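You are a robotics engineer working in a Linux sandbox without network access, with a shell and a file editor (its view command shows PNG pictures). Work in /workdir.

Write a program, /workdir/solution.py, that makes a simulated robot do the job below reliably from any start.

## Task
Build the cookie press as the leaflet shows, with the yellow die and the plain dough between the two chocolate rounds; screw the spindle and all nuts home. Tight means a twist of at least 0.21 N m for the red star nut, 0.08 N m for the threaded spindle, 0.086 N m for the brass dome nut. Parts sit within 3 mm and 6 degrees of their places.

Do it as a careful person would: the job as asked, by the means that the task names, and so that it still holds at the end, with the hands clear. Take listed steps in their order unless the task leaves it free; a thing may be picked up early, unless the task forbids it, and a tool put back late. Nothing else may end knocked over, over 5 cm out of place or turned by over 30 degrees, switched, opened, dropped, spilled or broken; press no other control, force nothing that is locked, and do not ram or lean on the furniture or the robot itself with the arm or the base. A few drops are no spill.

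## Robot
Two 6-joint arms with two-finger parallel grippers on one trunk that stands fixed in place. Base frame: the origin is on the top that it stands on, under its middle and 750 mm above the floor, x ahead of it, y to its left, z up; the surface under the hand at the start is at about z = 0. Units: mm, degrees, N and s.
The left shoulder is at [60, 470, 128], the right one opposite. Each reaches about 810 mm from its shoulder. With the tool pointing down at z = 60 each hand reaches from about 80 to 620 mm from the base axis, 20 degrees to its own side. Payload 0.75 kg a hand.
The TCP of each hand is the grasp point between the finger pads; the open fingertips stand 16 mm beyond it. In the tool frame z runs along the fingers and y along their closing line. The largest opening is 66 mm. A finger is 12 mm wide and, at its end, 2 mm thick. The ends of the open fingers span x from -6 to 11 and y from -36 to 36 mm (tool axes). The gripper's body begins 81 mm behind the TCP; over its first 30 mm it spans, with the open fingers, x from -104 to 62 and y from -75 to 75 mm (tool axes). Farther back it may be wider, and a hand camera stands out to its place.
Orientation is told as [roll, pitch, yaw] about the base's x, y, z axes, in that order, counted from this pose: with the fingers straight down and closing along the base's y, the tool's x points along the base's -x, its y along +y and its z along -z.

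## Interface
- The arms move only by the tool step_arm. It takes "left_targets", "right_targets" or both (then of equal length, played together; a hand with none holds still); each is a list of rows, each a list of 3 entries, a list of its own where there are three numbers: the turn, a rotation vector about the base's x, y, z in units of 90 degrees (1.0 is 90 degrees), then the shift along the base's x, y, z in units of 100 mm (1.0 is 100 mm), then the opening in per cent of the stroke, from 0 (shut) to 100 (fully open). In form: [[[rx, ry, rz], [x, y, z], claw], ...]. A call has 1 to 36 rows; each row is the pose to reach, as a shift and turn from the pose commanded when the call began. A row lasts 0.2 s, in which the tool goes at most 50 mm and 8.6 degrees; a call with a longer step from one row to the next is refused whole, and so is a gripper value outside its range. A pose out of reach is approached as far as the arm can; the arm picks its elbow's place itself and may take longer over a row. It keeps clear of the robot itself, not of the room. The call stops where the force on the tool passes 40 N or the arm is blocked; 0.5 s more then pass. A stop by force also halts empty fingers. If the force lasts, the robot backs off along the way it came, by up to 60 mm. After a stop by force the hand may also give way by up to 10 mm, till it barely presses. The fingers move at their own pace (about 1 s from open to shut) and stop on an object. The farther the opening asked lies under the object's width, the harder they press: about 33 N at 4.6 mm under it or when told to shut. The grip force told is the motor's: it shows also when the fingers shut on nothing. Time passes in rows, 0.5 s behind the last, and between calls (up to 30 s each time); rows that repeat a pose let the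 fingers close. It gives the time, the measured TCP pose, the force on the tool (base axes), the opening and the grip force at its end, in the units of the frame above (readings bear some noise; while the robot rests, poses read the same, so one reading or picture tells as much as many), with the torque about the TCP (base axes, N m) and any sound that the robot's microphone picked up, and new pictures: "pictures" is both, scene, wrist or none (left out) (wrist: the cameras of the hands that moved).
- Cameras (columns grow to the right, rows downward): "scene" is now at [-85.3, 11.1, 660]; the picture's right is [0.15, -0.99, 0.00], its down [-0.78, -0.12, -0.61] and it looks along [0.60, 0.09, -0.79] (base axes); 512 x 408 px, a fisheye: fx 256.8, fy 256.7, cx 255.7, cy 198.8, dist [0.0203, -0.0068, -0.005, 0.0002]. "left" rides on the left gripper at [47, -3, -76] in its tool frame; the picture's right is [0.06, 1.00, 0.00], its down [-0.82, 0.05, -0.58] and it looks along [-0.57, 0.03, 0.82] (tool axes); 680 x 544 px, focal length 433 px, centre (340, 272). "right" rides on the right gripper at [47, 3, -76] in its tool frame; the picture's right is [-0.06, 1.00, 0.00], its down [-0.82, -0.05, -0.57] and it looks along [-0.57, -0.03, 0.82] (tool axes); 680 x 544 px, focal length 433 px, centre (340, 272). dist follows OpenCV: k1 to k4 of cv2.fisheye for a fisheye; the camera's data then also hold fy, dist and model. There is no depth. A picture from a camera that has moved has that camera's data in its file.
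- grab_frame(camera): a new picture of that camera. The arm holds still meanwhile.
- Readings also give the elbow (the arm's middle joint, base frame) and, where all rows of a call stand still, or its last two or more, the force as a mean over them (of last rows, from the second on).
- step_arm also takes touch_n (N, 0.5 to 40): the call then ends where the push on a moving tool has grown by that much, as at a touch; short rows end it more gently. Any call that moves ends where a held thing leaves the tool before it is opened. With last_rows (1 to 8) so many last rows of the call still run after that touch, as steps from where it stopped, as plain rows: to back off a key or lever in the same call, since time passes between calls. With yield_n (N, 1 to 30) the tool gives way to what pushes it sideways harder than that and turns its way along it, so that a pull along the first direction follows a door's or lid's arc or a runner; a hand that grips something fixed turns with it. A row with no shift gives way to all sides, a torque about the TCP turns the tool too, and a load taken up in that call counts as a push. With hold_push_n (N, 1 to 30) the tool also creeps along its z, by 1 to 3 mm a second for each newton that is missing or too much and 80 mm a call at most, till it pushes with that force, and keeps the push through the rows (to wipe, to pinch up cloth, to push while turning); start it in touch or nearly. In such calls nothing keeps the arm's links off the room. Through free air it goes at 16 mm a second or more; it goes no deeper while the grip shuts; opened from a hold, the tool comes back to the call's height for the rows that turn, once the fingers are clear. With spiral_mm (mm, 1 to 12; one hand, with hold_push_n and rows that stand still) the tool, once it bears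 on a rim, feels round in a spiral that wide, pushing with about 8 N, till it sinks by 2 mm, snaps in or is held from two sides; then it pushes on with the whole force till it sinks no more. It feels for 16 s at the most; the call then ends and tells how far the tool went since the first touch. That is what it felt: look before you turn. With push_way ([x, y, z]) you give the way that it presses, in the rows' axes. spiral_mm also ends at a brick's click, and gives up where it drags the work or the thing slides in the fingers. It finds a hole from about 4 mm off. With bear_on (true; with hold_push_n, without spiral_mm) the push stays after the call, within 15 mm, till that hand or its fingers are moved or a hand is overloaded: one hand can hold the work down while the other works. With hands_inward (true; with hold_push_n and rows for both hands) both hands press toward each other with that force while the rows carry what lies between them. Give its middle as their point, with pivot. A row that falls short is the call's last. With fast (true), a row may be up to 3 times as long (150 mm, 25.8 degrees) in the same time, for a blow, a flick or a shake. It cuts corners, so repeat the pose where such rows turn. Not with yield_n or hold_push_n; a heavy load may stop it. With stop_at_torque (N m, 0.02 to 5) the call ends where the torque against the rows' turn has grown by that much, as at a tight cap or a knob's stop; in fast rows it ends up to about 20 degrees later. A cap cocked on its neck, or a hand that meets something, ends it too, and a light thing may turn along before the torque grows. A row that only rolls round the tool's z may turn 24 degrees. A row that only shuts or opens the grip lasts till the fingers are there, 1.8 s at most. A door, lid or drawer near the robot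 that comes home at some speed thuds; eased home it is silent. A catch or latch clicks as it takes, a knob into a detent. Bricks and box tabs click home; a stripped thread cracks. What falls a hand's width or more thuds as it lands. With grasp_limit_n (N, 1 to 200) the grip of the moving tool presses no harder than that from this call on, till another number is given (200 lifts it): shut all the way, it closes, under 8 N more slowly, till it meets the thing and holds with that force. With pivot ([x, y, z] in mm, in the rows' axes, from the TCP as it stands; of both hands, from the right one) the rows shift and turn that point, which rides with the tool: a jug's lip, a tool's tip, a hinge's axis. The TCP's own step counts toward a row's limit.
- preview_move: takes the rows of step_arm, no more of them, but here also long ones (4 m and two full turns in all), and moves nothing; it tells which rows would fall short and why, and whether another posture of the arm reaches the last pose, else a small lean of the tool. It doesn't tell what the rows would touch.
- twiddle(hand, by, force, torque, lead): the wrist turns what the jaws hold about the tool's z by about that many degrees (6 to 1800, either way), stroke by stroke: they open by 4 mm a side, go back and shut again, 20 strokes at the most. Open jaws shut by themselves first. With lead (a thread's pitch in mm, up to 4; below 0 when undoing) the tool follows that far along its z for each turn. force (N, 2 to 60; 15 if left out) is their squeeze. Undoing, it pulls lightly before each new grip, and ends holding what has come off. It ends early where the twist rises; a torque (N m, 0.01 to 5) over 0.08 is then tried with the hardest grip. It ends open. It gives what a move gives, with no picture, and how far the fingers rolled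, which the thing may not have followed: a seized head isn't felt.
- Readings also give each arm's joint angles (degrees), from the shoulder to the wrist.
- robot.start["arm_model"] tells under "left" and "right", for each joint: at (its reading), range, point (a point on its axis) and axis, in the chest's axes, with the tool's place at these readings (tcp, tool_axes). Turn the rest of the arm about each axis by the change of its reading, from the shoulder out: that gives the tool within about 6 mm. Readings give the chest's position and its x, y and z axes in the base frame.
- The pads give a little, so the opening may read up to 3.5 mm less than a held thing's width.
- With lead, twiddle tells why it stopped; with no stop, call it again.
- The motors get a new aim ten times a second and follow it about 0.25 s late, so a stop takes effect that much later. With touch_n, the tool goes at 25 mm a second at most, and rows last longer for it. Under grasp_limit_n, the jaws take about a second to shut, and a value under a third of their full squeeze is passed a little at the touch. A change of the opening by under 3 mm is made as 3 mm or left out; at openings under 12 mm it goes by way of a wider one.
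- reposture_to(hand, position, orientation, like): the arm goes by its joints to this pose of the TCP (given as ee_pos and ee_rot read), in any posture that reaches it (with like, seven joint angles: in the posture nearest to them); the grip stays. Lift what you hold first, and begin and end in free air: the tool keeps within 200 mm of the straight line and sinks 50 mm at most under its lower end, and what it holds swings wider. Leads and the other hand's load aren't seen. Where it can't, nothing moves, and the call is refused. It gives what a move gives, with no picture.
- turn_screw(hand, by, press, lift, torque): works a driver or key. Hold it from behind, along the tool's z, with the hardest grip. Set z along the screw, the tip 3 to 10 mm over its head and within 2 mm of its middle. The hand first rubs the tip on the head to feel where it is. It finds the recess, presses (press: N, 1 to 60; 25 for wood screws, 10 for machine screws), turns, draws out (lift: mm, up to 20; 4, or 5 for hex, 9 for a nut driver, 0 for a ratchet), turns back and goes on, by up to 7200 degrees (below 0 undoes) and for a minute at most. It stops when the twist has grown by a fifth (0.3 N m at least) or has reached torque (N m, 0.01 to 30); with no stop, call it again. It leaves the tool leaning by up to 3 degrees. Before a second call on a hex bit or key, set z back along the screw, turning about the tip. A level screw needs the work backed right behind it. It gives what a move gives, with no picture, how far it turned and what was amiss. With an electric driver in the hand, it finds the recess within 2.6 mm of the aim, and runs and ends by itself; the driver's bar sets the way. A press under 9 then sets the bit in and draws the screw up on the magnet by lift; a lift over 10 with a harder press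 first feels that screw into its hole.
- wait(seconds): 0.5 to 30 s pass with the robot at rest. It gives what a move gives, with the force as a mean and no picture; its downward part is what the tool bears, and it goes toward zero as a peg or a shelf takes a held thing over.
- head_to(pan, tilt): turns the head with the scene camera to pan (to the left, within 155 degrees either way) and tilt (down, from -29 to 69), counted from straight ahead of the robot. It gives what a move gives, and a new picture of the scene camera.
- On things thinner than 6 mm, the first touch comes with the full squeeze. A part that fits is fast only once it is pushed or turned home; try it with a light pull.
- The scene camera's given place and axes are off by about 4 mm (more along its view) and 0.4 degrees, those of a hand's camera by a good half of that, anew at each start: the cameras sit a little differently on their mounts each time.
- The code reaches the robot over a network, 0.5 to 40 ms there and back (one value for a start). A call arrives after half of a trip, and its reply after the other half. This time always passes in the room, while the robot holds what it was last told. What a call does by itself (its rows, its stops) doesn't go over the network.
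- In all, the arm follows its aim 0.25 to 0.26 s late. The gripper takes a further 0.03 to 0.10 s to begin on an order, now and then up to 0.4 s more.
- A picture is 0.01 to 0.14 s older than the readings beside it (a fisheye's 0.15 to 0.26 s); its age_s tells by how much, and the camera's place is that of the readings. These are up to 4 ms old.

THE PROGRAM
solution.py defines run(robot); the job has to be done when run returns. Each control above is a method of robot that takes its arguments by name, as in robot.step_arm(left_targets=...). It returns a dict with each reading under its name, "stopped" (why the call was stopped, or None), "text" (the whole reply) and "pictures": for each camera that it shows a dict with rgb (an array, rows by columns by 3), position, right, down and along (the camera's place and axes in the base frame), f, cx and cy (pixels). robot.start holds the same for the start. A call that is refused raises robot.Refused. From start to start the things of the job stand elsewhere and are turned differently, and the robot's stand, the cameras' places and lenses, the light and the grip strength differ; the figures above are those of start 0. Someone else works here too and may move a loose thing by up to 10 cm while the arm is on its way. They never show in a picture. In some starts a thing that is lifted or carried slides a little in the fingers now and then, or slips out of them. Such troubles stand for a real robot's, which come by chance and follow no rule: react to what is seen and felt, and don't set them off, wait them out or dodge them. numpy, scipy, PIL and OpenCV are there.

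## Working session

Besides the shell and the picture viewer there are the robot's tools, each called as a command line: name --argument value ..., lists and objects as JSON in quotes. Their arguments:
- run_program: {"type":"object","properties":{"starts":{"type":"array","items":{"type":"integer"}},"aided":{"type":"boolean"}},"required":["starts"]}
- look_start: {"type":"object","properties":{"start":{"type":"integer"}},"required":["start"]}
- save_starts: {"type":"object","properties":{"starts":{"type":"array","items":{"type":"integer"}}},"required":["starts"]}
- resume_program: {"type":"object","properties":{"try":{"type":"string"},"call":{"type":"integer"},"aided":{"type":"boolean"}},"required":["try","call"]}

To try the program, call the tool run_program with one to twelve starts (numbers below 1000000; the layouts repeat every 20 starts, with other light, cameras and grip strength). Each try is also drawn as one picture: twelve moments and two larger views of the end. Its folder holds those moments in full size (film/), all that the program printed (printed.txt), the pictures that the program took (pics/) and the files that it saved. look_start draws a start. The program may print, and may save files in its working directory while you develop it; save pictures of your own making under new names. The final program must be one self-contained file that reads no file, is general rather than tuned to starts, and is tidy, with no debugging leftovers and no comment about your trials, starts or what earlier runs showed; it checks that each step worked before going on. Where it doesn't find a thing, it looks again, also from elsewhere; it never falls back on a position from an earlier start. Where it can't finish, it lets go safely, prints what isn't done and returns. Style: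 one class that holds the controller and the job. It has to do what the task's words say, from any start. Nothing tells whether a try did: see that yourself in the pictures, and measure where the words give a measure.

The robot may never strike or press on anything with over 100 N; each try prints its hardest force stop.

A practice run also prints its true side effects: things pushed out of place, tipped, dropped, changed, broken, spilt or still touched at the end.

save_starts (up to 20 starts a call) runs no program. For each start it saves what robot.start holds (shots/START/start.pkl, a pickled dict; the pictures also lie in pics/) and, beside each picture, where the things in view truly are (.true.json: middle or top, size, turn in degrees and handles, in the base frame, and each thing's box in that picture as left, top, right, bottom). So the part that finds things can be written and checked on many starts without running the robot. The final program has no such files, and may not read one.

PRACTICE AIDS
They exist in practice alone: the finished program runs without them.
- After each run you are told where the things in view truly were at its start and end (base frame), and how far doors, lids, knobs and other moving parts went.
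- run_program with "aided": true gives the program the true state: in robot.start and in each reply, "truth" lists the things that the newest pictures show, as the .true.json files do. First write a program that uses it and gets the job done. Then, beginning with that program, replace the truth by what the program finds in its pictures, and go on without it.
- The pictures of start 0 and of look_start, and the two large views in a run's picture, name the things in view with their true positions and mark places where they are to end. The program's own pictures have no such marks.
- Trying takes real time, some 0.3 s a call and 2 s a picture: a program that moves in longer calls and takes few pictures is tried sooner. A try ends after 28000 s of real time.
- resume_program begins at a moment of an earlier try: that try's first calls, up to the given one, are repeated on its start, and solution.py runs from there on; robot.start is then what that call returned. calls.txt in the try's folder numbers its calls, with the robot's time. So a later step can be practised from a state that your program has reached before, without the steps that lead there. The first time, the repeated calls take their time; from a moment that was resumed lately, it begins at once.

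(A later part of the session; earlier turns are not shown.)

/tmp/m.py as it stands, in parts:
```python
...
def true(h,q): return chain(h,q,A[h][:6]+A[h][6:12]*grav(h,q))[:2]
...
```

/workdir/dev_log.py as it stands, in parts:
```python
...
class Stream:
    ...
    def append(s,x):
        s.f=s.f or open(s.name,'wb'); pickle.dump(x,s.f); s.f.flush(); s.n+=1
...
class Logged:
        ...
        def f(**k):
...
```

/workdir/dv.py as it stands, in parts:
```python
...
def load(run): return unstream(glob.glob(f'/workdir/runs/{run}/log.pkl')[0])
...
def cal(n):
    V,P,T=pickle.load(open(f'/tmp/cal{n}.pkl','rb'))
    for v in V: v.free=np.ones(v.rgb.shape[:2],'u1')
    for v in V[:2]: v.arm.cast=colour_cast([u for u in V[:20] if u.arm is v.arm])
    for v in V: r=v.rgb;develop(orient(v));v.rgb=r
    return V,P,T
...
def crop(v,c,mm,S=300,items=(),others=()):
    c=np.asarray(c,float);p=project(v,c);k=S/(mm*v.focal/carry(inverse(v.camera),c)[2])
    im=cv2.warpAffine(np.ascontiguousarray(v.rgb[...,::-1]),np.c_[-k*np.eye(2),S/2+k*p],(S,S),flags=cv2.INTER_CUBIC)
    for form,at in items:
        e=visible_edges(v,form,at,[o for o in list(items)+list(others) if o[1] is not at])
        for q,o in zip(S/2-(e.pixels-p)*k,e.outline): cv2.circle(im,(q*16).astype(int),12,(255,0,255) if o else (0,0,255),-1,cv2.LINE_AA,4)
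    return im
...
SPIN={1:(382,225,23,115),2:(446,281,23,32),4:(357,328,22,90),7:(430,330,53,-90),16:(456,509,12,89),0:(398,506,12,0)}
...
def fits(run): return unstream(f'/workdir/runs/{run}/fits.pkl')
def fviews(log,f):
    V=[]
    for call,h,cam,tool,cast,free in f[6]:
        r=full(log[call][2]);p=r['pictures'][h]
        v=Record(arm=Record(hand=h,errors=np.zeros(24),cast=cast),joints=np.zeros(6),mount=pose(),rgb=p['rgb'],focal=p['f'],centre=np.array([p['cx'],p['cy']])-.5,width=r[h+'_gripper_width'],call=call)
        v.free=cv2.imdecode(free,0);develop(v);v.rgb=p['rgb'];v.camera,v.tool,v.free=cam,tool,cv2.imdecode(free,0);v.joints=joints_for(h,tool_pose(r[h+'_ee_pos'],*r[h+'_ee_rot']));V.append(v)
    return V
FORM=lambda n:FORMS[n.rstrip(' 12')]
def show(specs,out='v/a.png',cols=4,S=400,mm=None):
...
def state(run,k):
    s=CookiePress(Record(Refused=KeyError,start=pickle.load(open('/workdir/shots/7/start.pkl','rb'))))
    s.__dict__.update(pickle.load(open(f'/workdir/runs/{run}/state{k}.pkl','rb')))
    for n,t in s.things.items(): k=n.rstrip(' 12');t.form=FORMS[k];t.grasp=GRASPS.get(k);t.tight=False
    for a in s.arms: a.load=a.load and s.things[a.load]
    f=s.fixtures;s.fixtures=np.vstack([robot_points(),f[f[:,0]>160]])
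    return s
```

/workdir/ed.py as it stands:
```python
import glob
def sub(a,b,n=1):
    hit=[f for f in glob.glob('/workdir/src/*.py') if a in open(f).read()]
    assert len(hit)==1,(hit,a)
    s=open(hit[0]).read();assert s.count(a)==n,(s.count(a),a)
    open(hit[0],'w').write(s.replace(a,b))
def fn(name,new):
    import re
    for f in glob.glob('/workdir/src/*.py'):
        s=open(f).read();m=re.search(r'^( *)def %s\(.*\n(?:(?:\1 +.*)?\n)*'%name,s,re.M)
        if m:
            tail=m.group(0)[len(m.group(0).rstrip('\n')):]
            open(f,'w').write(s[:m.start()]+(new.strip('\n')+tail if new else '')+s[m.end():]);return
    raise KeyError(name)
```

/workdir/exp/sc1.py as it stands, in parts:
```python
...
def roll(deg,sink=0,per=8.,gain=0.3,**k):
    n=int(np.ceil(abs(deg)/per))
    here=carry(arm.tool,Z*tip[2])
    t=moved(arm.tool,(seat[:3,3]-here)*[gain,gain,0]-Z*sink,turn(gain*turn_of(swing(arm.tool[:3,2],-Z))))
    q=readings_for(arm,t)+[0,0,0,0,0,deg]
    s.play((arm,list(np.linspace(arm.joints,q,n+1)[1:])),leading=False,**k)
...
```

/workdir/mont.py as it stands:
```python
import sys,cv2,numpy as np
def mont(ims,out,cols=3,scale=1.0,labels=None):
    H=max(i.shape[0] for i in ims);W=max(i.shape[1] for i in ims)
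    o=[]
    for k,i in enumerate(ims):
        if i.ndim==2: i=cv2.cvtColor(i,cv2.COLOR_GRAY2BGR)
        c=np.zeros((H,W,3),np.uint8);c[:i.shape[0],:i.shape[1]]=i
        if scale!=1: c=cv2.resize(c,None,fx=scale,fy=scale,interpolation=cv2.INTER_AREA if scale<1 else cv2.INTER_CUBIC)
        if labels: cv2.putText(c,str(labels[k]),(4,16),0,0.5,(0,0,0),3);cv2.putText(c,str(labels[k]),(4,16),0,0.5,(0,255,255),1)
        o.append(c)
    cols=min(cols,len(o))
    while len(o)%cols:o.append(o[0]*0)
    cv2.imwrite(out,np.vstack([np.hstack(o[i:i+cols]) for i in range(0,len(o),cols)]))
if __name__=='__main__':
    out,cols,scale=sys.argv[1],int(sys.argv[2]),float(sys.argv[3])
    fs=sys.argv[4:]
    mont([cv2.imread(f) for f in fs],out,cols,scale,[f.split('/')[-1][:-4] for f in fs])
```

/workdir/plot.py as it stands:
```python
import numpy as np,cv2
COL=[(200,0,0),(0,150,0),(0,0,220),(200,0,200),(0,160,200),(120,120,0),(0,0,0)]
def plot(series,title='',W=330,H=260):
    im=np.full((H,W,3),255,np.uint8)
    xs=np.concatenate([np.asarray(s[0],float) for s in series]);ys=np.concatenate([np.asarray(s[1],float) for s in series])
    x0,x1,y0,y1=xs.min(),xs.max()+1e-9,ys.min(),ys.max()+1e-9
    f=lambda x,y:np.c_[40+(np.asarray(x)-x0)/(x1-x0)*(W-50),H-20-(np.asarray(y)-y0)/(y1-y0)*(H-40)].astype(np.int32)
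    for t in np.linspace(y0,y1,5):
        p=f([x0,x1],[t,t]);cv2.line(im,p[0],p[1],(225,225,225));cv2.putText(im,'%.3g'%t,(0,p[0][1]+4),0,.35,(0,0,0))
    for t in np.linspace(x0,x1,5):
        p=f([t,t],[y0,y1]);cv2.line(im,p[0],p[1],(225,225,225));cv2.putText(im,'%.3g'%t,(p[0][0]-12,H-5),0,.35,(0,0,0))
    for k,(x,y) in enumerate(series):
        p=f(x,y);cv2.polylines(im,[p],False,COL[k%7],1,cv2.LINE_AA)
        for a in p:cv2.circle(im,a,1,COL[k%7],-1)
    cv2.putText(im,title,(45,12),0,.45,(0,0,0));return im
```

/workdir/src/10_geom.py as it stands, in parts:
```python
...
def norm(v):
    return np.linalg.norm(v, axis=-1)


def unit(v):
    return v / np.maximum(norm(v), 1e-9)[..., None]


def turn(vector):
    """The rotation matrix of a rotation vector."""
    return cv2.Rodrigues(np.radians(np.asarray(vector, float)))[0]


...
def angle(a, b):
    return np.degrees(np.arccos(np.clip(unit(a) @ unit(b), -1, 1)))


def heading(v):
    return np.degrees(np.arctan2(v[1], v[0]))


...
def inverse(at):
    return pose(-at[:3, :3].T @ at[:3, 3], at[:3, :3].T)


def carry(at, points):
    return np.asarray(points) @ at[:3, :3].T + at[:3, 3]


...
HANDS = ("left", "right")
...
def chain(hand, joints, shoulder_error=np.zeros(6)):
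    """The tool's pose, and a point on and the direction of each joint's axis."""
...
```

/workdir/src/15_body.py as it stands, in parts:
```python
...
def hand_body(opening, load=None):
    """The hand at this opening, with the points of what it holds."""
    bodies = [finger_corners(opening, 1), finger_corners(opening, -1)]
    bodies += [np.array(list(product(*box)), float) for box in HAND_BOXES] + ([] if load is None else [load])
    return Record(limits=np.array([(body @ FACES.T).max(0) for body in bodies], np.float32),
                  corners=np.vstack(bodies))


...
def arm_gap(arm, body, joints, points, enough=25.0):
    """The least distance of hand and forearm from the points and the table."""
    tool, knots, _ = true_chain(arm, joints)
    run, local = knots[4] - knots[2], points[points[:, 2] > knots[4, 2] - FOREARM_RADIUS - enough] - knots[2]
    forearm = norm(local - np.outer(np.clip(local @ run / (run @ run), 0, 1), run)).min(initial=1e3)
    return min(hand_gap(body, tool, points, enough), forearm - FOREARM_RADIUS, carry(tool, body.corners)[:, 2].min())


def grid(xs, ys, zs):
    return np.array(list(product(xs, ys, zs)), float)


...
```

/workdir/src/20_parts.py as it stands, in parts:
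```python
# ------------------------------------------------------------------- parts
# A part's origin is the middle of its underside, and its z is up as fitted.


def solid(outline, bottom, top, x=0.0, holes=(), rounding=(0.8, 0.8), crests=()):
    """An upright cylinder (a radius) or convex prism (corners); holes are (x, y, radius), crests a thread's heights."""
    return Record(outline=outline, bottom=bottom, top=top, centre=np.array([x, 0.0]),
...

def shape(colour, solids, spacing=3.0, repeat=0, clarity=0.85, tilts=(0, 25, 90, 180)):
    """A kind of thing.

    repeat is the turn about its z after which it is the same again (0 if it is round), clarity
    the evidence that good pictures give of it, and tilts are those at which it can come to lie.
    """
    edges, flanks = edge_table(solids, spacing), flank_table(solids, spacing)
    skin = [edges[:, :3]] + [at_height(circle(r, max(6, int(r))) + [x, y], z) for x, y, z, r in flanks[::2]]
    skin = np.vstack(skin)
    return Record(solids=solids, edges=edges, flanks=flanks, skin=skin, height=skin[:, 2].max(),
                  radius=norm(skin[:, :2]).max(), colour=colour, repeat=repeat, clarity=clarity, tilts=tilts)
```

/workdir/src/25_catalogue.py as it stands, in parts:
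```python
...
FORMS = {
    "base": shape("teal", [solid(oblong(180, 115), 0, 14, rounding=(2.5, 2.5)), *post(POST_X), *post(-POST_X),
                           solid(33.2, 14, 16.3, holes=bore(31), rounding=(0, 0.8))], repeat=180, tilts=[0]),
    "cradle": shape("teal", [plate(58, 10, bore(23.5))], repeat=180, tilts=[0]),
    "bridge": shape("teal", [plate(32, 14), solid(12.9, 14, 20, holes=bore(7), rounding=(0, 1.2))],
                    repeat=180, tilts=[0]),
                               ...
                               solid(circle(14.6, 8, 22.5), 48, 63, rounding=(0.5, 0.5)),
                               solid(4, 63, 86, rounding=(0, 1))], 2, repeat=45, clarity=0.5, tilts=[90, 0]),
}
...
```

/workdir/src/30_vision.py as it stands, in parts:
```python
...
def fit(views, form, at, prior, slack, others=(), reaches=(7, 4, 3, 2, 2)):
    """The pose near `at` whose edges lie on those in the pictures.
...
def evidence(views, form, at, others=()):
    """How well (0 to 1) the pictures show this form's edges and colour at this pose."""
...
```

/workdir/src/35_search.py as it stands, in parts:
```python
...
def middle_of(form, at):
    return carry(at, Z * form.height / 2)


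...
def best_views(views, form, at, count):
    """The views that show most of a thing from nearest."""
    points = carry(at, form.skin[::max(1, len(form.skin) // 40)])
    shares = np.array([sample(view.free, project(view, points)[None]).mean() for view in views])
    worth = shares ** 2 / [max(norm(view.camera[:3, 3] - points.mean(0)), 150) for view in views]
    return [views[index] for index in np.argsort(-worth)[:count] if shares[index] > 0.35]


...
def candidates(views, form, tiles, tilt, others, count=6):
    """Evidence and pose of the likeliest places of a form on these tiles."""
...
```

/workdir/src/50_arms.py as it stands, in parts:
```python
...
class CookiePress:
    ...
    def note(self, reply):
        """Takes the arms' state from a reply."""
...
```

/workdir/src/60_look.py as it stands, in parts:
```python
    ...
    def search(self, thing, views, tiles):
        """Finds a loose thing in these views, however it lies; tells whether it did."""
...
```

View /workdir/v/a.png

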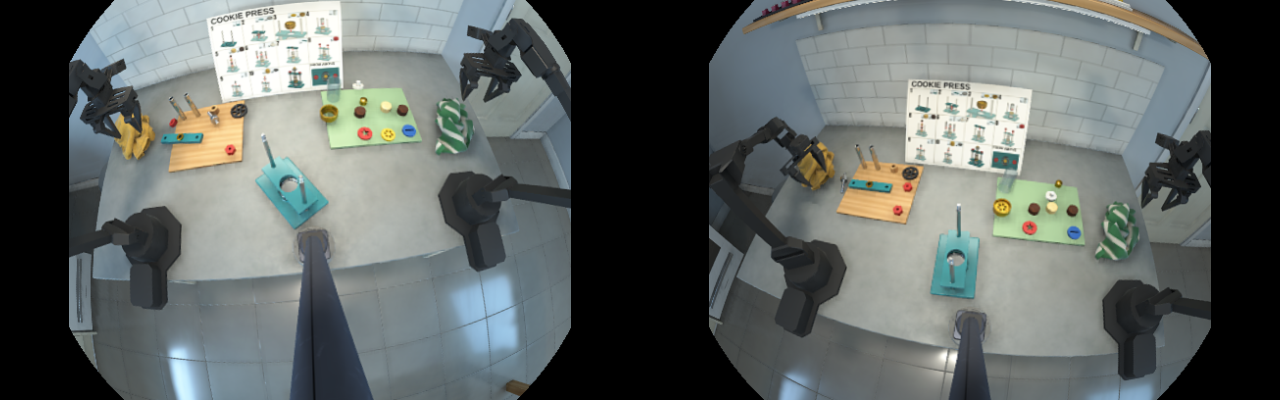

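```bash
cd /workdir && sed -n 134,156p src/35_search.py; cat > /tmp/a.py <<'E'
from dv import *
log=load('025_start0')
s=state('025_start0',3)
for c in (208,209,210,211,212,213,214):
    s.note(log[c][2]);a=s.arms[1];b=hand_body(66)
    print(c,a.tool[:3,3],log[c][2]['right_ft_force'],log[c][2]['right_ft_torque'],'leaf',round(arm_gap(a,b,a.joints,s.leaflet,80)),'barrel',round(arm_gap(a,b,a.joints,carry(s.things['barrel'].at,FORMS['barrel'].skin),80)))
print([x for x in log[0][2]['truth'] if 'leaf' in x['name'] or 'barrel' in x['name']])
for n in (0,1,2,3,4,5,7,9):
    s=state(f'025_start{n}',0);L=s.leaflet;f=L[L[:,2]==0];t=L[L[:,2]==L[:,2].max()]
    print(n,f[0],f[-1],t[0],t[-1],[(x['centre'],x.get('size'),x['yaw']) for x in load(f'025_start{n}')[0][2]['truth'] if 'leaf' in x['name']])
E
./py /tmp/a.py
```

```text
def leaflet_points(spots, dice):
    """Points all over the leaflet, which is the plane that holds most of the spots."""
    spots = spots[(spots[:, 2] > 30) & (spots[:, 0] < 720)]
    trios = spots[dice.integers(len(spots), size=(100, 3))]
    normals = unit(np.cross(trios[:, 1] - trios[:, 0], trios[:, 2] - trios[:, 0]) + 1e-6)
    close = np.abs(spots @ normals.T - (trios[:, 0] * normals).sum(1)) < 4
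    spots = spots[close[:, close.sum(0).argmax()]]
    plane = np.linalg.lstsq(at_height(spots[:, 1:], 1), spots[:, 0], rcond=None)[0]
    points = grid([0], np.arange(spots[:, 1].min() - 30, spots[:, 1].max() + 40, 12), range(0, 310, 12))
    points[:, 0] = at_height(points[:, 1:], 1) @ plane
    return points


def coloured_points(views, colour, height):
    """The points at this height that have this colour in nearly all views."""
    points = grid(range(150, 620, 7), range(-640, 760, 7), [height])
    votes = np.zeros((2, len(points)))
    for view in views:
        mask = np.dstack([view.free, view.free * has_colour(view.hsv, colour)])
        votes += sample(mask, project(view, points)[None])[0].T
    return points[(votes[0] > 1) & (votes[1] > 0.8 * votes[0])]


208 [379.03 -73.44  94.53] [0.8, -1.4, -3.8] [0.08, -0.01, 0.11] leaf 77 barrel 45
209 [ 409.91 -125.53  131.46] [-3.9, -3.5, -2.7] [-0.03, -0.08, -0.09] leaf 80 barrel 29
210 [ 410.22 -125.73  131.46] [-2.2, -2.4, -0.1] [0.07, -0.05, 0.04] leaf 80 barrel 28
211 [390.38 -76.04 105.2 ] [1.4, 0.6, 16.3] [-0.41, -0.33, -0.02] leaf 80 barrel 42
212 [389.18 -75.04 105.3 ] [1.5, 0.7, 15.6] [-0.37, -0.38, -0.01] leaf 80 barrel 44
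213 [372.47 -68.87  57.53] [0.9, 0.4, 9.8] [-0.11, -0.11, 0.04] leaf 40 barrel 40
214 [385.65 -76.61  40.26] [1.3, 0.9, 2.7] [-0.11, 0.0, -0.02] leaf 23 barrel 23
[{'name': 'clear press barrel', 'centre': [466.0, -147.0, 50.0], 'size': [45.0, 45.0, 80.0], 'yaw': -128.0, 'tilt': 0, 'foot_top_z': [10.0, 90.0]}]
0 [ 522.83 -134.49    0.  ] [527.89 333.51   0.  ] [ 697.35 -134.49  300.  ] [702.41 333.51 300.  ] []
1 [ 519.03 -182.08    0.  ] [521.26 285.92   0.  ] [ 691.42 -182.08  300.  ] [693.66 285.92 300.  ] []
2 [ 525.83 -171.43    0.  ] [520.74 296.57   0.  ] [ 699.84 -171.43  300.  ] [694.74 296.57 300.  ] []
3 [ 469.85 -134.58    0.  ] [476.38 333.42   0.  ] [ 644.78 -134.58  300.  ] [651.31 333.42 300.  ] []
4 [462.41 -81.04   0.  ] [464.42 386.96   0.  ] [635.18 -81.04 300.  ] [637.19 386.96 300.  ] []
5 [ 467.22 -105.51    0.  ] [465.93 362.49   0.  ] [ 638.36 -105.51  300.  ] [637.07 362.49 300.  ] []
7 [ 470.48 -119.53    0.  ] [467.48 336.47   0.  ] [ 643.66 -119.53  300.  ] [640.66 336.47 300.  ] []
9 [ 521.46 -236.38    0.  ] [523.85 231.62   0.  ] [ 693.29 -236.38  300.  ] [695.68 231.62 300.  ] []
```

```bash
cd /workdir && cat > /tmp/a.py <<'E'
from dv import *
for run in sorted(glob.glob('runs/02[35]_*')):
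    run=run[5:];log=load(run);last={}
    for c,(n,k,r) in enumerate(log):
        if isinstance(r,str): continue
        names=[x['name'] for x in r.get('truth') or []]
        for x in r.get('truth') or []:
            if names.count(x['name'])>1 : continue
            p=np.array(x['centre'])
            if x['name'] in last and norm(p-last[x['name']][0])>12 and abs(p[2]-last[x['name']][0][2])<3:
                q,c0=last[x['name']]
                d=min(norm(np.array(log[j][2][h+'_ee_pos'])-q) for h in HANDS for j in range(c0,c+1) if not isinstance(log[j][2],str))
                if d>75 and 'base' not in x['name']: print(run,c0,c,round(r['time_s']),x['name'][:20],q,p,round(d),np.round(r['left_ee_pos']),np.round(r['right_ee_pos']))
            last[x['name']]=p,c
E
./py /tmp/a.py | grep -v "spacer\|star nut\|choc" | cut -c1-170 | head -40
```

```text
023_start0 101 102 209 brass die cup [389. -71.  25.] [443. -88.  25.] 94 [253. 402. 267.] [313. -67.  80.]
023_start3 334 335 602 plain dough round [ 362. -226.   21.] [ 367. -254.   21.] 89 [243. 404. 270.] [ 354. -214.  109.]
023_start3 339 340 620 plain dough round [ 372. -267.   21.] [ 388. -255.   21.] 105 [243. 404. 270.] [ 374. -285.  124.]
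023_start7 2927 2928 3860 plain dough round [164.  57. 107.] [152.  62. 107.] 129 [179.  85. 316.] [ 243. -400.  265.]
025_start0 209 210 376 clear press barrel [ 466. -147.   50.] [448. -92.  50.] 102 [254. 401. 274.] [ 411. -127.  133.]
```

```bash
cd /workdir && cat > /tmp/a.py <<'E'
from dv import *
import re,collections
miss=[];F=[]
st=collections.defaultdict(list)
for run in sorted(glob.glob('runs/025_*')):
    txt=open(run+'/log.txt').read();log=load(run[5:]);n=0
    for l in txt.splitlines():
        m=re.match(r'\[(\d+) \d+s\] travel (\w+) \d+ \d+ \[(.*)\]',l)
        if m:
            c=int(m[1])+1;h=m[2];g=np.array(m[3].split(),float)
            if c>=len(log) or len(log[c][1][h+'_targets'])==36: continue
            r=log[c][2];d=norm(chain(h,g)[0][:3,3]-r[h+'_ee_pos']);miss.append(d);F.append(norm(np.array(r[h+'_ft_force'])))
            if d>11: print(run,c,round(d),r[h+'_ft_force'],g)
        if ' stir ' in l: n+=1
        m=re.search(r'(entered|lowered) ([a-z ]+)(.*)',l)
        if m:
            z=float(re.search(r'\[(.*)\]',m[3])[1].split()[2])
            st[m[1][0]+' '+m[2].strip()].append(f'{n}' if m[1]=='entered' and not n else f'{n}:{z:.0f}');n=0
print(np.percentile(miss,[50,90,99]),np.percentile(F,[50,90,99]))
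for k,v in st.items(): print(k,*v)
show([('025_start4','spindle',1107,1155),('025_start4','holder',1123,1123)],cols=5,S=300,mm=130)
E
./py /tmp/a.py
```

```text
runs/025_start0 211 17 [1.4, 0.6, 16.3] [ 51.  26. -10.  -0.  63.   8.]
runs/025_start1 613 11 [0.2, -0.4, 3.5] [-90.   4.  -9.   9.  90. -46.]
runs/025_start2 164 66 [-0.5, 3.7, -1.3] [-85.  -5.  36.  22.  34. -46.]
runs/025_start2 165 68 [-1.1, 4.3, -1.7] [-85.  -5.  36.  22.  34. -46.]
runs/025_start2 166 68 [-1.3, 4.7, 1.4] [-85.  -5.  36.  22.  34. -46.]
runs/025_start2 167 68 [-0.3, 1.7, 2.4] [-85.  -5.  36.  22.  34. -46.]
runs/025_start2 168 68 [-0.7, 2.8, -0.1] [-85.  -5.  36.  22.  34. -46.]
runs/025_start2 169 68 [-1.6, 3.4, 1.4] [-85.  -5.  36.  22.  34. -46.]
runs/025_start3 229 11 [2.5, 3.7, -0.4] [65. 16. -2. -9. 70. 56.]
runs/025_start3 269 11 [0.7, -0.4, 3.0] [ 61.  27. -17.  30.  78. -92.]
runs/025_start4 278 12 [1.4, -9.4, 2.5] [-85.  12.  -3.  19.  80. -88.]
runs/025_start5 684 20 [2.9, -8.1, 4.8] [-76.   8. -15.   7.  93. -72.]
runs/025_start9 93 18 [4.7, 6.3, -1.3] [ 52.  27. -13.  30.  78. -94.]
runs/025_start9 95 12 [3.1, 7.1, 0.4] [ 73.  13.  -4.   4.  72. -24.]
[ 4.2   7.28 11.89] [ 6.01 11.28 13.89]
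e dish 0 0 0 0 0 0 0 0
l dish 0:1 0:1 0:1 0:1 0:0 0:1 0:1 0:1
e cradle 0 0 0 0 0 0 0 0
l cradle 0:1 2:-0 3:80 0:1 0:-1 0:1 0:0 0:-0
e yellow die 0 0 0 0 0 0 0
l yellow die 0:1 0:0 0:0 0:0 0:0 0:1 0:1
e cup 0 1:5 2:3 3:3 1:5 0
l cup 0:1 1:1 0:0 0:2 1:1 0:1
e barrel 1:1 0 0 0 0 0
l barrel 0:1 0:1 0:-0 0:1 0:-0 0:0
e chocolate dough 0 0 0 0 0 0 0 0 0 0 0 0
l chocolate dough 0:-0 0:1 0:1 0:-1 0:-1 0:1 0:0 0:0 0:1 0:1 0:-1 0:-1
e plain dough 0 0 0 0 0 0
l plain dough 0:-1 0:1 0:1 0:1 0:-1 0:-1
e piston 0 0 0 0 0 0
l piston 0:-0 0:1 0:1 0:0 0:1 0:-1
e spacer 0 0 0 0 0 0 0 0 0 0
l spacer 0:0 0:0 0:0 0:0 0:1 0:-0 0:1 0:1 0:0 0:1
e bridge 0 0 0 0
l bridge 0:1 0:1 0:0 0:0
e star nut 0 0 0 0 0
l star nut 0:9 0:9 0:8 0:8 0:8 0:9 0:9 0:8 0:9 0:8 0:9 0:9
e spindle 3:19
l spindle 3:18
```

View /workdir/v/a.png

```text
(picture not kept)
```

```bash
cd /workdir
cat > /tmp/a.py <<'E'
from dv import *
run='025_start4';log=load(run);ims=[];L=[]
for f in fits(run):
    if f[1]=='spindle' and f[0] in(1107,1119):
        V=fviews(log,f);v=V[0];fm=FORM('spindle')
        for at in (f[2],f[3]):
            ims.append(crop(v,carry(f[3],Z*63),50,380,[(fm,at)]));L.append('%.2f'%evidence(V,fm,at));print((inverse(v.tool)@at)[:3].round(3).T[2:].ravel())
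for c in (1107,1116,1117,1119,1131,1135,1143): print(c,[(x['centre'],x['yaw'],x['tilt'],x['size']) for x in log[c][2]['truth'] if 'spindle' in x['name']])
mont(ims,'v/a.png',4,labels=L)
E
./py /tmp/a.py
```

```text
[  0.5    0.    -0.87 -23.73   2.96 104.12]
[  0.48   0.01  -0.88 -24.31   3.   105.18]
[  0.49   0.01  -0.87 -24.7   -0.34  59.38]
[  0.43   0.01  -0.9  -22.97  -0.63  62.96]
1107 []
1116 []
1117 []
1119 []
1131 []
1135 []
1143 []
```

View /workdir/v/a.png

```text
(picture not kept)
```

```bash
cd /workdir && sed -n 1,115p src/35_search.py; grep -h -A12 '"name": "threaded' shots/*/pics/*.true.json | grep -i "tilt" | sort | uniq -c; python - <<'E'
import json,glob
for n in range(20):
    for f in glob.glob(f'/workdir/shots/{n}/**/*scene.true.json',recursive=True):
        d=json.load(open(f));d=d if isinstance(d,list) else d.get('things',d)
        print(n,[(x['centre'],x.get('tilt'),x['yaw']) for x in d if 'spindle' in x['name']],end='; ')
E
```

```text
# ------------------------------------------------------------------ search

SUPPORTS = (0.0, 10.0)
TILE = 48
TILE_OFFSETS = grid(range(-26, 27, 2), range(-26, 27, 2), (-5, 0, 5))


def middle_of(form, at):
    return carry(at, Z * form.height / 2)


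def lowest(form, at):
    return carry(at, form.skin)[:, 2].min()


def overlaps(form, at, others):
    """Whether a thing at this pose would reach into another."""
    core = carry(at, np.vstack([form.skin[::5] * 0.8 + Z * form.height * 0.1, Z * form.height / 2]))
    for other, place in others:
        if norm(middle_of(other, place) - core[-1]) < 9:
            return True
        local = carry(inverse(place), core)
        for s in other.solids:
            flat = local[(local[:, 2] > s.bottom + 1) & (local[:, 2] < s.top - 1), :2] - s.centre
            if s.round:
                inside = norm(flat) < s.outline - 1
            else:
                corners, _, normals = sides(s.outline)
                inside = (flat @ normals.T < (corners * normals).sum(1) - 1).all(1)
            for x, y, radius in s.holes:
                inside &= norm(flat - [x, y]) > radius + 1
            if inside.any():
                return True
    return False


def best_views(views, form, at, count):
    """The views that show most of a thing from nearest."""
    points = carry(at, form.skin[::max(1, len(form.skin) // 40)])
    shares = np.array([sample(view.free, project(view, points)[None]).mean() for view in views])
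    worth = shares ** 2 / [max(norm(view.camera[:3, 3] - points.mean(0)), 150) for view in views]
    return [views[index] for index in np.argsort(-worth)[:count] if shares[index] > 0.35]


def resting_turns(form, tilt):
    """Rotations, spaced finely enough for matching, of a thing that lies at this tilt."""
    def spaced(span, lever):
        return np.linspace(0, span, max(1, int(np.ceil(span * lever / 400))), endpoint=False)

    lever = np.hypot(form.height / 2, form.radius / 2) * abs(np.sin(np.radians(tilt))) * 1.1
    spins = [0] if tilt == 90 else spaced(form.repeat, form.radius)
    return [turn(Z * way) @ turn(Y * tilt) @ turn(Z * spin) for way in spaced(360, lever) for spin in spins]


def matches(views, form, tiles, rotations):
    """For each tile and rotation, the best place for the form's outline, best first."""
    windows, hits = {}, []
    for view in views:
        tint = cv2.dilate(has_colour(view.hsv[::2, ::2], form.colour).astype(np.uint8), np.ones((5, 5)))
        ridges = cv2.blur(cv2.dilate(view.ridges * tint[..., None], np.ones((3, 3))), (3, 3))
        windows[id(view)] = np.pad(ridges.transpose(2, 0, 1), ((0, 0), (60, 60), (60, 60))), tint
    for tile in tiles:
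        chosen = best_views(views, form, pose(tile), 3)
        patch = tile + TILE_OFFSETS[::7] * max(1, form.radius / 30) + Z * min(form.height / 2, 12)
        tinted = [sample(windows[id(view)][1], project(view, patch)[None] / 2).mean() for view in chosen]
        if len(chosen) < min(2, len(views)) or np.mean(tinted) < 0.06:
            continue
        for rotation in rotations:
            at = pose(tile - rotation @ Z * form.height / 2, rotation)
            at = moved(at, Z * (5 - lowest(form, at)))
            total, count = 0.0, 20
            for view in chosen:
                edges = visible_edges(view, form, at)
                use = np.flatnonzero(edges.weight > 0.3)
                use = use[::1 + len(use) // 110]
                if len(use) < 6:
                    continue
                anchor = np.median(edges.points, 0)
                shifts = (project(view, anchor + TILE_OFFSETS) - project(view, anchor)) / 2
                half = int(min(np.abs(shifts).max() + 1, 60))
                column, row = (edges.pixels[use] / 2).round().astype(int).T + 60 - half
                way = np.round(np.arctan2(*edges.normal[use].T[::-1]) * 8 / np.pi).astype(int) % 8
                stack = np.lib.stride_tricks.sliding_window_view(windows[id(view)][0], (2 * half + 1,) * 2, (1, 2))
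                total += sample(stack[way, row, column].sum(0, np.uint16), shifts[None] + half)[0] / 255
                count += len(use)
            if count > 20:
                hits.append((total.max() / count, moved(at, TILE_OFFSETS[total.argmax()])))
    return sorted(hits, key=lambda hit: -hit[0])


def at_rest(views, form, at, others):
    """The evidence for and the pose of a loose thing that lies near `at`; it is level unless seen to lean."""
    views = best_views(views, form, at, 5)
    leaning = fit(views, form, at, at, [5, 5, 3, 8, 8, 8], others)
    axis = leaning[:3, 2]
    level_axis = Z * np.sign(axis[2]) if abs(axis[2]) > 0.7 else unit(axis * [1, 1, 0])
    middle = pose(Z * form.height / 2)
    level = moved(leaning @ middle, rotation=swing(axis, level_axis)) @ inverse(middle)
    level = moved(level, Z * min(np.subtract(SUPPORTS, lowest(form, level)), key=abs))
    level = fit(views, form, level, level, [5, 5, 0.7, 0.05, 0.05, 8], others)
    scores = evidence(views, form, level, others), evidence(views, form, leaning, others)
    return (scores[1], leaning) if scores[1] > scores[0] + 0.05 else (scores[0], level)


def candidates(views, form, tiles, tilt, others, count=6):
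    """Evidence and pose of the likeliest places of a form on these tiles."""
    picked = []
    for _, at in matches(views, form, tiles, resting_turns(form, tilt)):
        near = sum(norm(middle_of(form, at) - middle_of(form, place)) < 12 for place in picked)
        if len(picked) < count and near < 2 and not overlaps(form, at, others):
            picked.append(at)
    found = [at_rest(views, form, at, others) for at in picked]
    return sorted((hit for hit in found if not overlaps(form, hit[1], others)), key=lambda hit: -hit[0])


0 []; 1 []; 2 []; 3 []; 4 []; 5 []; 6 []; 7 []; 8 []; 9 []; 10 []; 11 []; 12 []; 13 []; 14 []; 15 []; 16 []; 17 []; 18 []; 19 []; 
```

```bash
cd /workdir && cat > /tmp/e.py <<'E'
from ed import *
sub("spins = [0] if tilt == 90 else","spins = [0] if 45 < tilt < 135 else")
sub("""    level_axis = Z * np.sign(axis[2]) if abs(axis[2]) > 0.7 else unit(axis * [1, 1, 0])
""","""    tilt = min(set(form.tilts) - {PROPPED}, key=lambda tilt: abs(tilt - angle(axis, Z)))
    level_axis = turn(Z * heading(axis)) @ turn(Y * tilt) @ Z
""")
sub("tilts=(0, 25, 90, 180)","tilts=(0, PROPPED, 90, 180)")
sub("""and its z is up as fitted.

""","""and its z is up as fitted.

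PROPPED = 25  # about the tilt of a part that lies on the edge of the board or the mat

""")
sub("tilts=[90, 0]","tilts=[80.5, 0]")
E
./py /tmp/e.py; ls /tmp/cal*.pkl; cat > /tmp/a.py <<'E'
from dv import *
ims=[];L=[]
for n in (1,2,4,16,7):
    V,P,T=cal(n);fm=FORMS['spindle'];c=np.array(SPIN[n],float)
    tiles=c*[1,1,0]+grid((-24,24),(-24,24),[0])
    sc,at=candidates(V,fm,tiles,0 if n==7 else 80.5,[])[0]
    B=best_views(V,fm,at,5);fr=fit(B,fm,at,at,[5,5,5,8,8,8])
    print(n,round(sc,2),angle(at[:3,2],Z),at[:3,3],'free',angle(fr[:3,2],Z),evidence(B,fm,fr))
    for v in B[:2]: ims.append(crop(v,middle_of(fm,at),110,300,[(fm,at)]));L.append(str(n))
mont(ims,'v/a.png',5,labels=L)
E
./py /tmp/a.py
```

```text
/tmp/cal1.pkl
/tmp/cal107.pkl
/tmp/cal116.pkl
/tmp/cal14.pkl
/tmp/cal15.pkl
/tmp/cal16.pkl
/tmp/cal2.pkl
/tmp/cal4.pkl
/tmp/cal5.pkl
/tmp/cal7.pkl
/tmp/cal8.pkl
/tmp/cal9.pklTraceback (most recent call last):
  File "/tmp/a.py", line 5, in <module>
    tiles=c*[1,1,0]+grid((-24,24),(-24,24),[0])
          ~^~~~~~~~
ValueError: operands could not be broadcast together with shapes (4,) (3,) 
```

View /workdir/v/a.png

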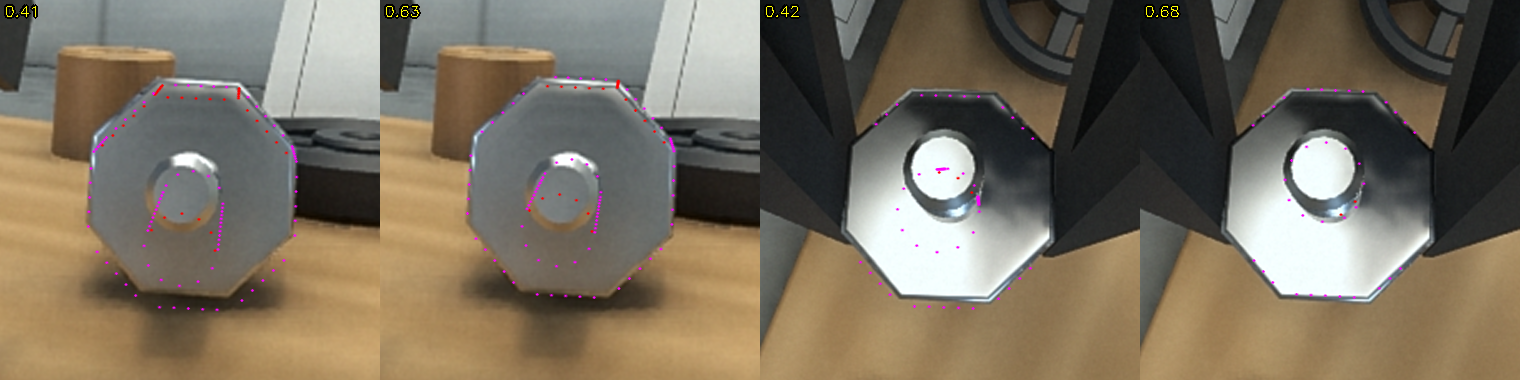

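```bash
cd /workdir && sed -i 's/SPIN\[n\],float/SPIN[n][:3],float/' /tmp/a.py && ./py /tmp/a.py; grep -h "search spindle" runs/02[35]_*/log.txt | awk '!s[$5$6]++' | head -14 | cut -c1-110
```

```text
1 0.54 80.49059955415659 [367.93 261.8   16.34] free 78.24943012051978 0.5354404552110694
2 0.58 80.49684761358803 [479.43 311.13  14.66] free 79.22562547105889 0.5863269387656035
4 0.62 80.50805246085257 [389.07 340.84  15.28] free 80.97665704411273 0.6139484221005942
16 0.45 80.50291585771457 [428.51 523.59   5.4 ] free 85.51314929437653 0.4299103530660693
7 0.53 0.007858412872703929 [427.95 333.12  10.58] free 2.6316380009831772 0.5562173433962629
[38 75s] search spindle 0.46 (array([395.97, 506.04,  13.11]), np.float64(90.0))
[38 77s] search spindle 0.51 (array([384.14, 222.76,  23.97]), np.float64(81.0))
[38 78s] search spindle 0.59 (array([444.94, 288.06,  23.54]), np.float64(84.0))
[38 76s] search spindle 0.54 (array([373.78, 355.79,  24.1 ]), np.float64(90.0))
[38 74s] search spindle 0.55 (array([283.79, 403.06,  24.51]), np.float64(90.0))
[38 72s] search spindle 0.64 (array([428.25, 333.09,  53.47]), np.float64(0.0))
[38 74s] search spindle 0.46 (array([395.89, 505.83,  13.2 ]), np.float64(90.0))
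[38 76s] search spindle 0.51 (array([384.47, 222.87,  23.34]), np.float64(81.0))
[38 77s] search spindle 0.59 (array([446.53, 287.42,  19.98]), np.float64(82.0))
[38 75s] search spindle 0.55 (array([373.83, 355.8 ,  24.2 ]), np.float64(90.0))
[38 72s] search spindle 0.59 (array([349.82, 327.06,  22.64]), np.float64(82.0))
[1159 1641s] search spindle 0.49 (array([460.49, 357.86,  24.03]), np.float64(90.0))
[38 72s] search spindle 0.54 (array([283.64, 403.1 ,  24.41]), np.float64(90.0))
[38 71s] search spindle 0.65 (array([428.25, 333.18,  53.42]), np.float64(0.0))
```

View /workdir/v/a.png

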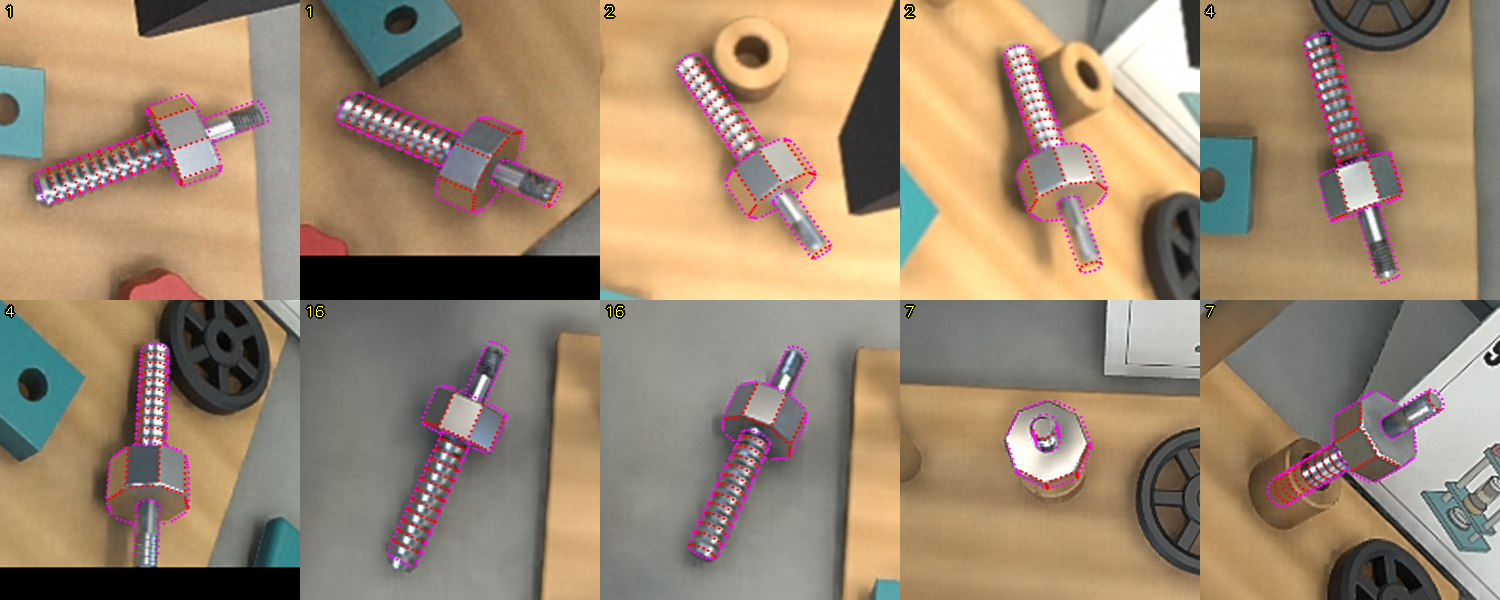

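```bash
cd /workdir && f(){ ./lv $1 | awk -F'[][ ]' -v a=$2 -v b=$3 '$2>=a && $2<=b' | grep -v "settle\|option\|travel\|feel" | cut -c1-120; echo; }; f 025_start1 296 309; f 025_start9 310 322; f 025_start4 207 236; f 025_start5 258 285; for s in 3 4 5 7; do ./lv 025_start$s | awk '/STATE 3 /{f=1} /STATE 4 /{f=0} f' | grep "fit cradle\|entered\|within" | tail -3 | cut -c1-100; done; cat > /tmp/a.py <<'E'
from dv import *
import re
F=[]
for run in sorted(glob.glob('runs/025_*')):
    log=load(run[5:])
    for m in re.finditer(r'\[(\d+) \d+s\] travel (\w+) ',open(run+'/log.txt').read()):
        c=int(m[1])+1
        if c<len(log): F.append(log[c][2][m[2]+'_ft_force'][2])
print(len(F),np.sort(F)[-12:])
E
./py /tmp/a.py
```

```text
[300 506s] fit chocolate dough 1 0.45 [-1.83 3.78 -1.88 4.7 -4.3 1.5] [181.13 51.57 73.03]
[302 511s] fit chocolate dough 1 0.41 [-1.93 0.16 0.25 3.3 -4.98 25.03] [181.03 47.95 75.16]
[302 511s] SETBACK chocolate dough 1 the chocolate dough 1 is not on its seat
[306 518s] fit chocolate dough 1 0.67 [-2.36 -0.22 0.18 0.7 0.54 21.48] [180.6 47.57 75.09]

[313 537s] fit chocolate dough 1 0.46 [0.59 -0.48 0.35 0.28 -0.15 -0.01] [171.94 53.59 74.32]
[315 542s] fit chocolate dough 1 0.5 [0.67 -0.56 0.17 0.37 -0.64 -0.06] [172.02 53.51 74.14]
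[315 542s] SETBACK chocolate dough 1 the chocolate dough 1 is not on its seat
[319 551s] fit chocolate dough 1 0.67 [0.56 -0.61 0.02 0.54 -0.31 -0.02] [171.91 53.46 73.99]

[212 384s] fit yellow die 0.79 [-4.29 2.4 6.34 9.39 4.49 -4.] [332.78 -14.91 29.96]
[212 384s] within yellow die [-4.29 2.4 6.34] 10.4
[212 384s] SETBACK yellow die the yellow die is not on its seat
[216 391s] fit yellow die 0.76 [-0.09 -0.02 0.25 0.68 -0.16 -3.1] [332.7 -14.93 30.22]
[220 398s] fit cup 0.9 [-4.14 -0.78 -0.38 -1.88 0.19 50.14] [332.94 -18.08 10.24]
[220 398s] within yellow die [1.93 1.58 7.15] 11.0
[220 398s] within yellow die [1.93 1.58 7.15] 11.0
[226 410s] stir 3 [0.41 0.64 -1.2]
[227 413s] stir 5 [0.41 -0.82 -0.51]
[232 420s] fit yellow die 0.77 [-0.09 -0.33 -0.97 -0.45 0.05 -0.03] [332.58 -17.76 22.1]
[232 420s] within yellow die [-0.31 -0.15 -0.97] 0.4
[232 420s] STATE 3 call 232
[232 420s] within cup [124.74 -141.31 -42.38] 0.3
[235 431s] fit cup 0.82 [0.36 -0.01 -0.16 -0.01 -0. 0.] [333.02 -17.43 9.91]

[263 485s] fit yellow die 0.77 [-3.08 3. 4.51 9.48 -0.58 4.33] [338.36 -12.89 27.88]
[263 485s] within yellow die [-3.08 3. 4.51] 9.5
[263 485s] SETBACK yellow die the yellow die is not on its seat
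[267 492s] fit yellow die 0.78 [-0.71 -0.13 0.62 0.13 -0.06 -0.41] [337.65 -13.02 28.5]
[271 498s] fit cup 0.89 [-4.8 -0.87 -0.22 -1.04 0.58 16.33] [336.64 -16.77 10.15]
[271 498s] within yellow die [2.09 2.99 5.09] 9.6
[271 498s] within yellow die [2.09 2.99 5.09] 9.6
[283 514s] stir 3 [0.71 -1.04 -2.74]
[284 516s] stir 5 [0.15 -0.2 0.2]

[245 451s] fit cradle 0.7 [-0.17 -0.62 -0.15 -0.02 -0.01 -0.08] [142.35 60.98 52.53]
[260 470s] entered cup 5.0 [0.24 1.14 4.97 0.56 -0.03 0.02]
[270 486s] within cup [0.03 -0.91 0.2] 0.7
[248 459s] fit cradle 0.61 [-0.12 -0.23 -0.09 -0. 0.01 0.1] [160.88 60.09 52.48]
[260 474s] entered cup 7.2 [0.31 -1.69 2.8 0.29 0.17 0.05]
[267 484s] within cup [-0.03 -0.69 -0.03] 1.2
[305 559s] fit cradle 0.78 [0.3 0.22 -0.27 -0.04 0.06 -0.02] [166.84 62.37 53.19]
[316 575s] entered cup 7.1 [0.55 -0.44 2.9 -0.6 0.11 0.]
[323 586s] within cup [-0.4 1.62 -0.7] 0.8
[206 361s] fit cradle 0.72 [-0.56 -0.49 0.1 0.02 0.02 -0.28] [162.09 57.48 51.82]
[218 377s] entered cup 5.2 [-0.4 1.6 4.79 0.71 0.23 -0.13]
[228 392s] within cup [-0.11 -0.3 0.34] 0.7
1050 [ 5.   5.1  5.4  5.6  5.9  6.   6.1  6.2  6.3  6.4  6.6 16.3]
```

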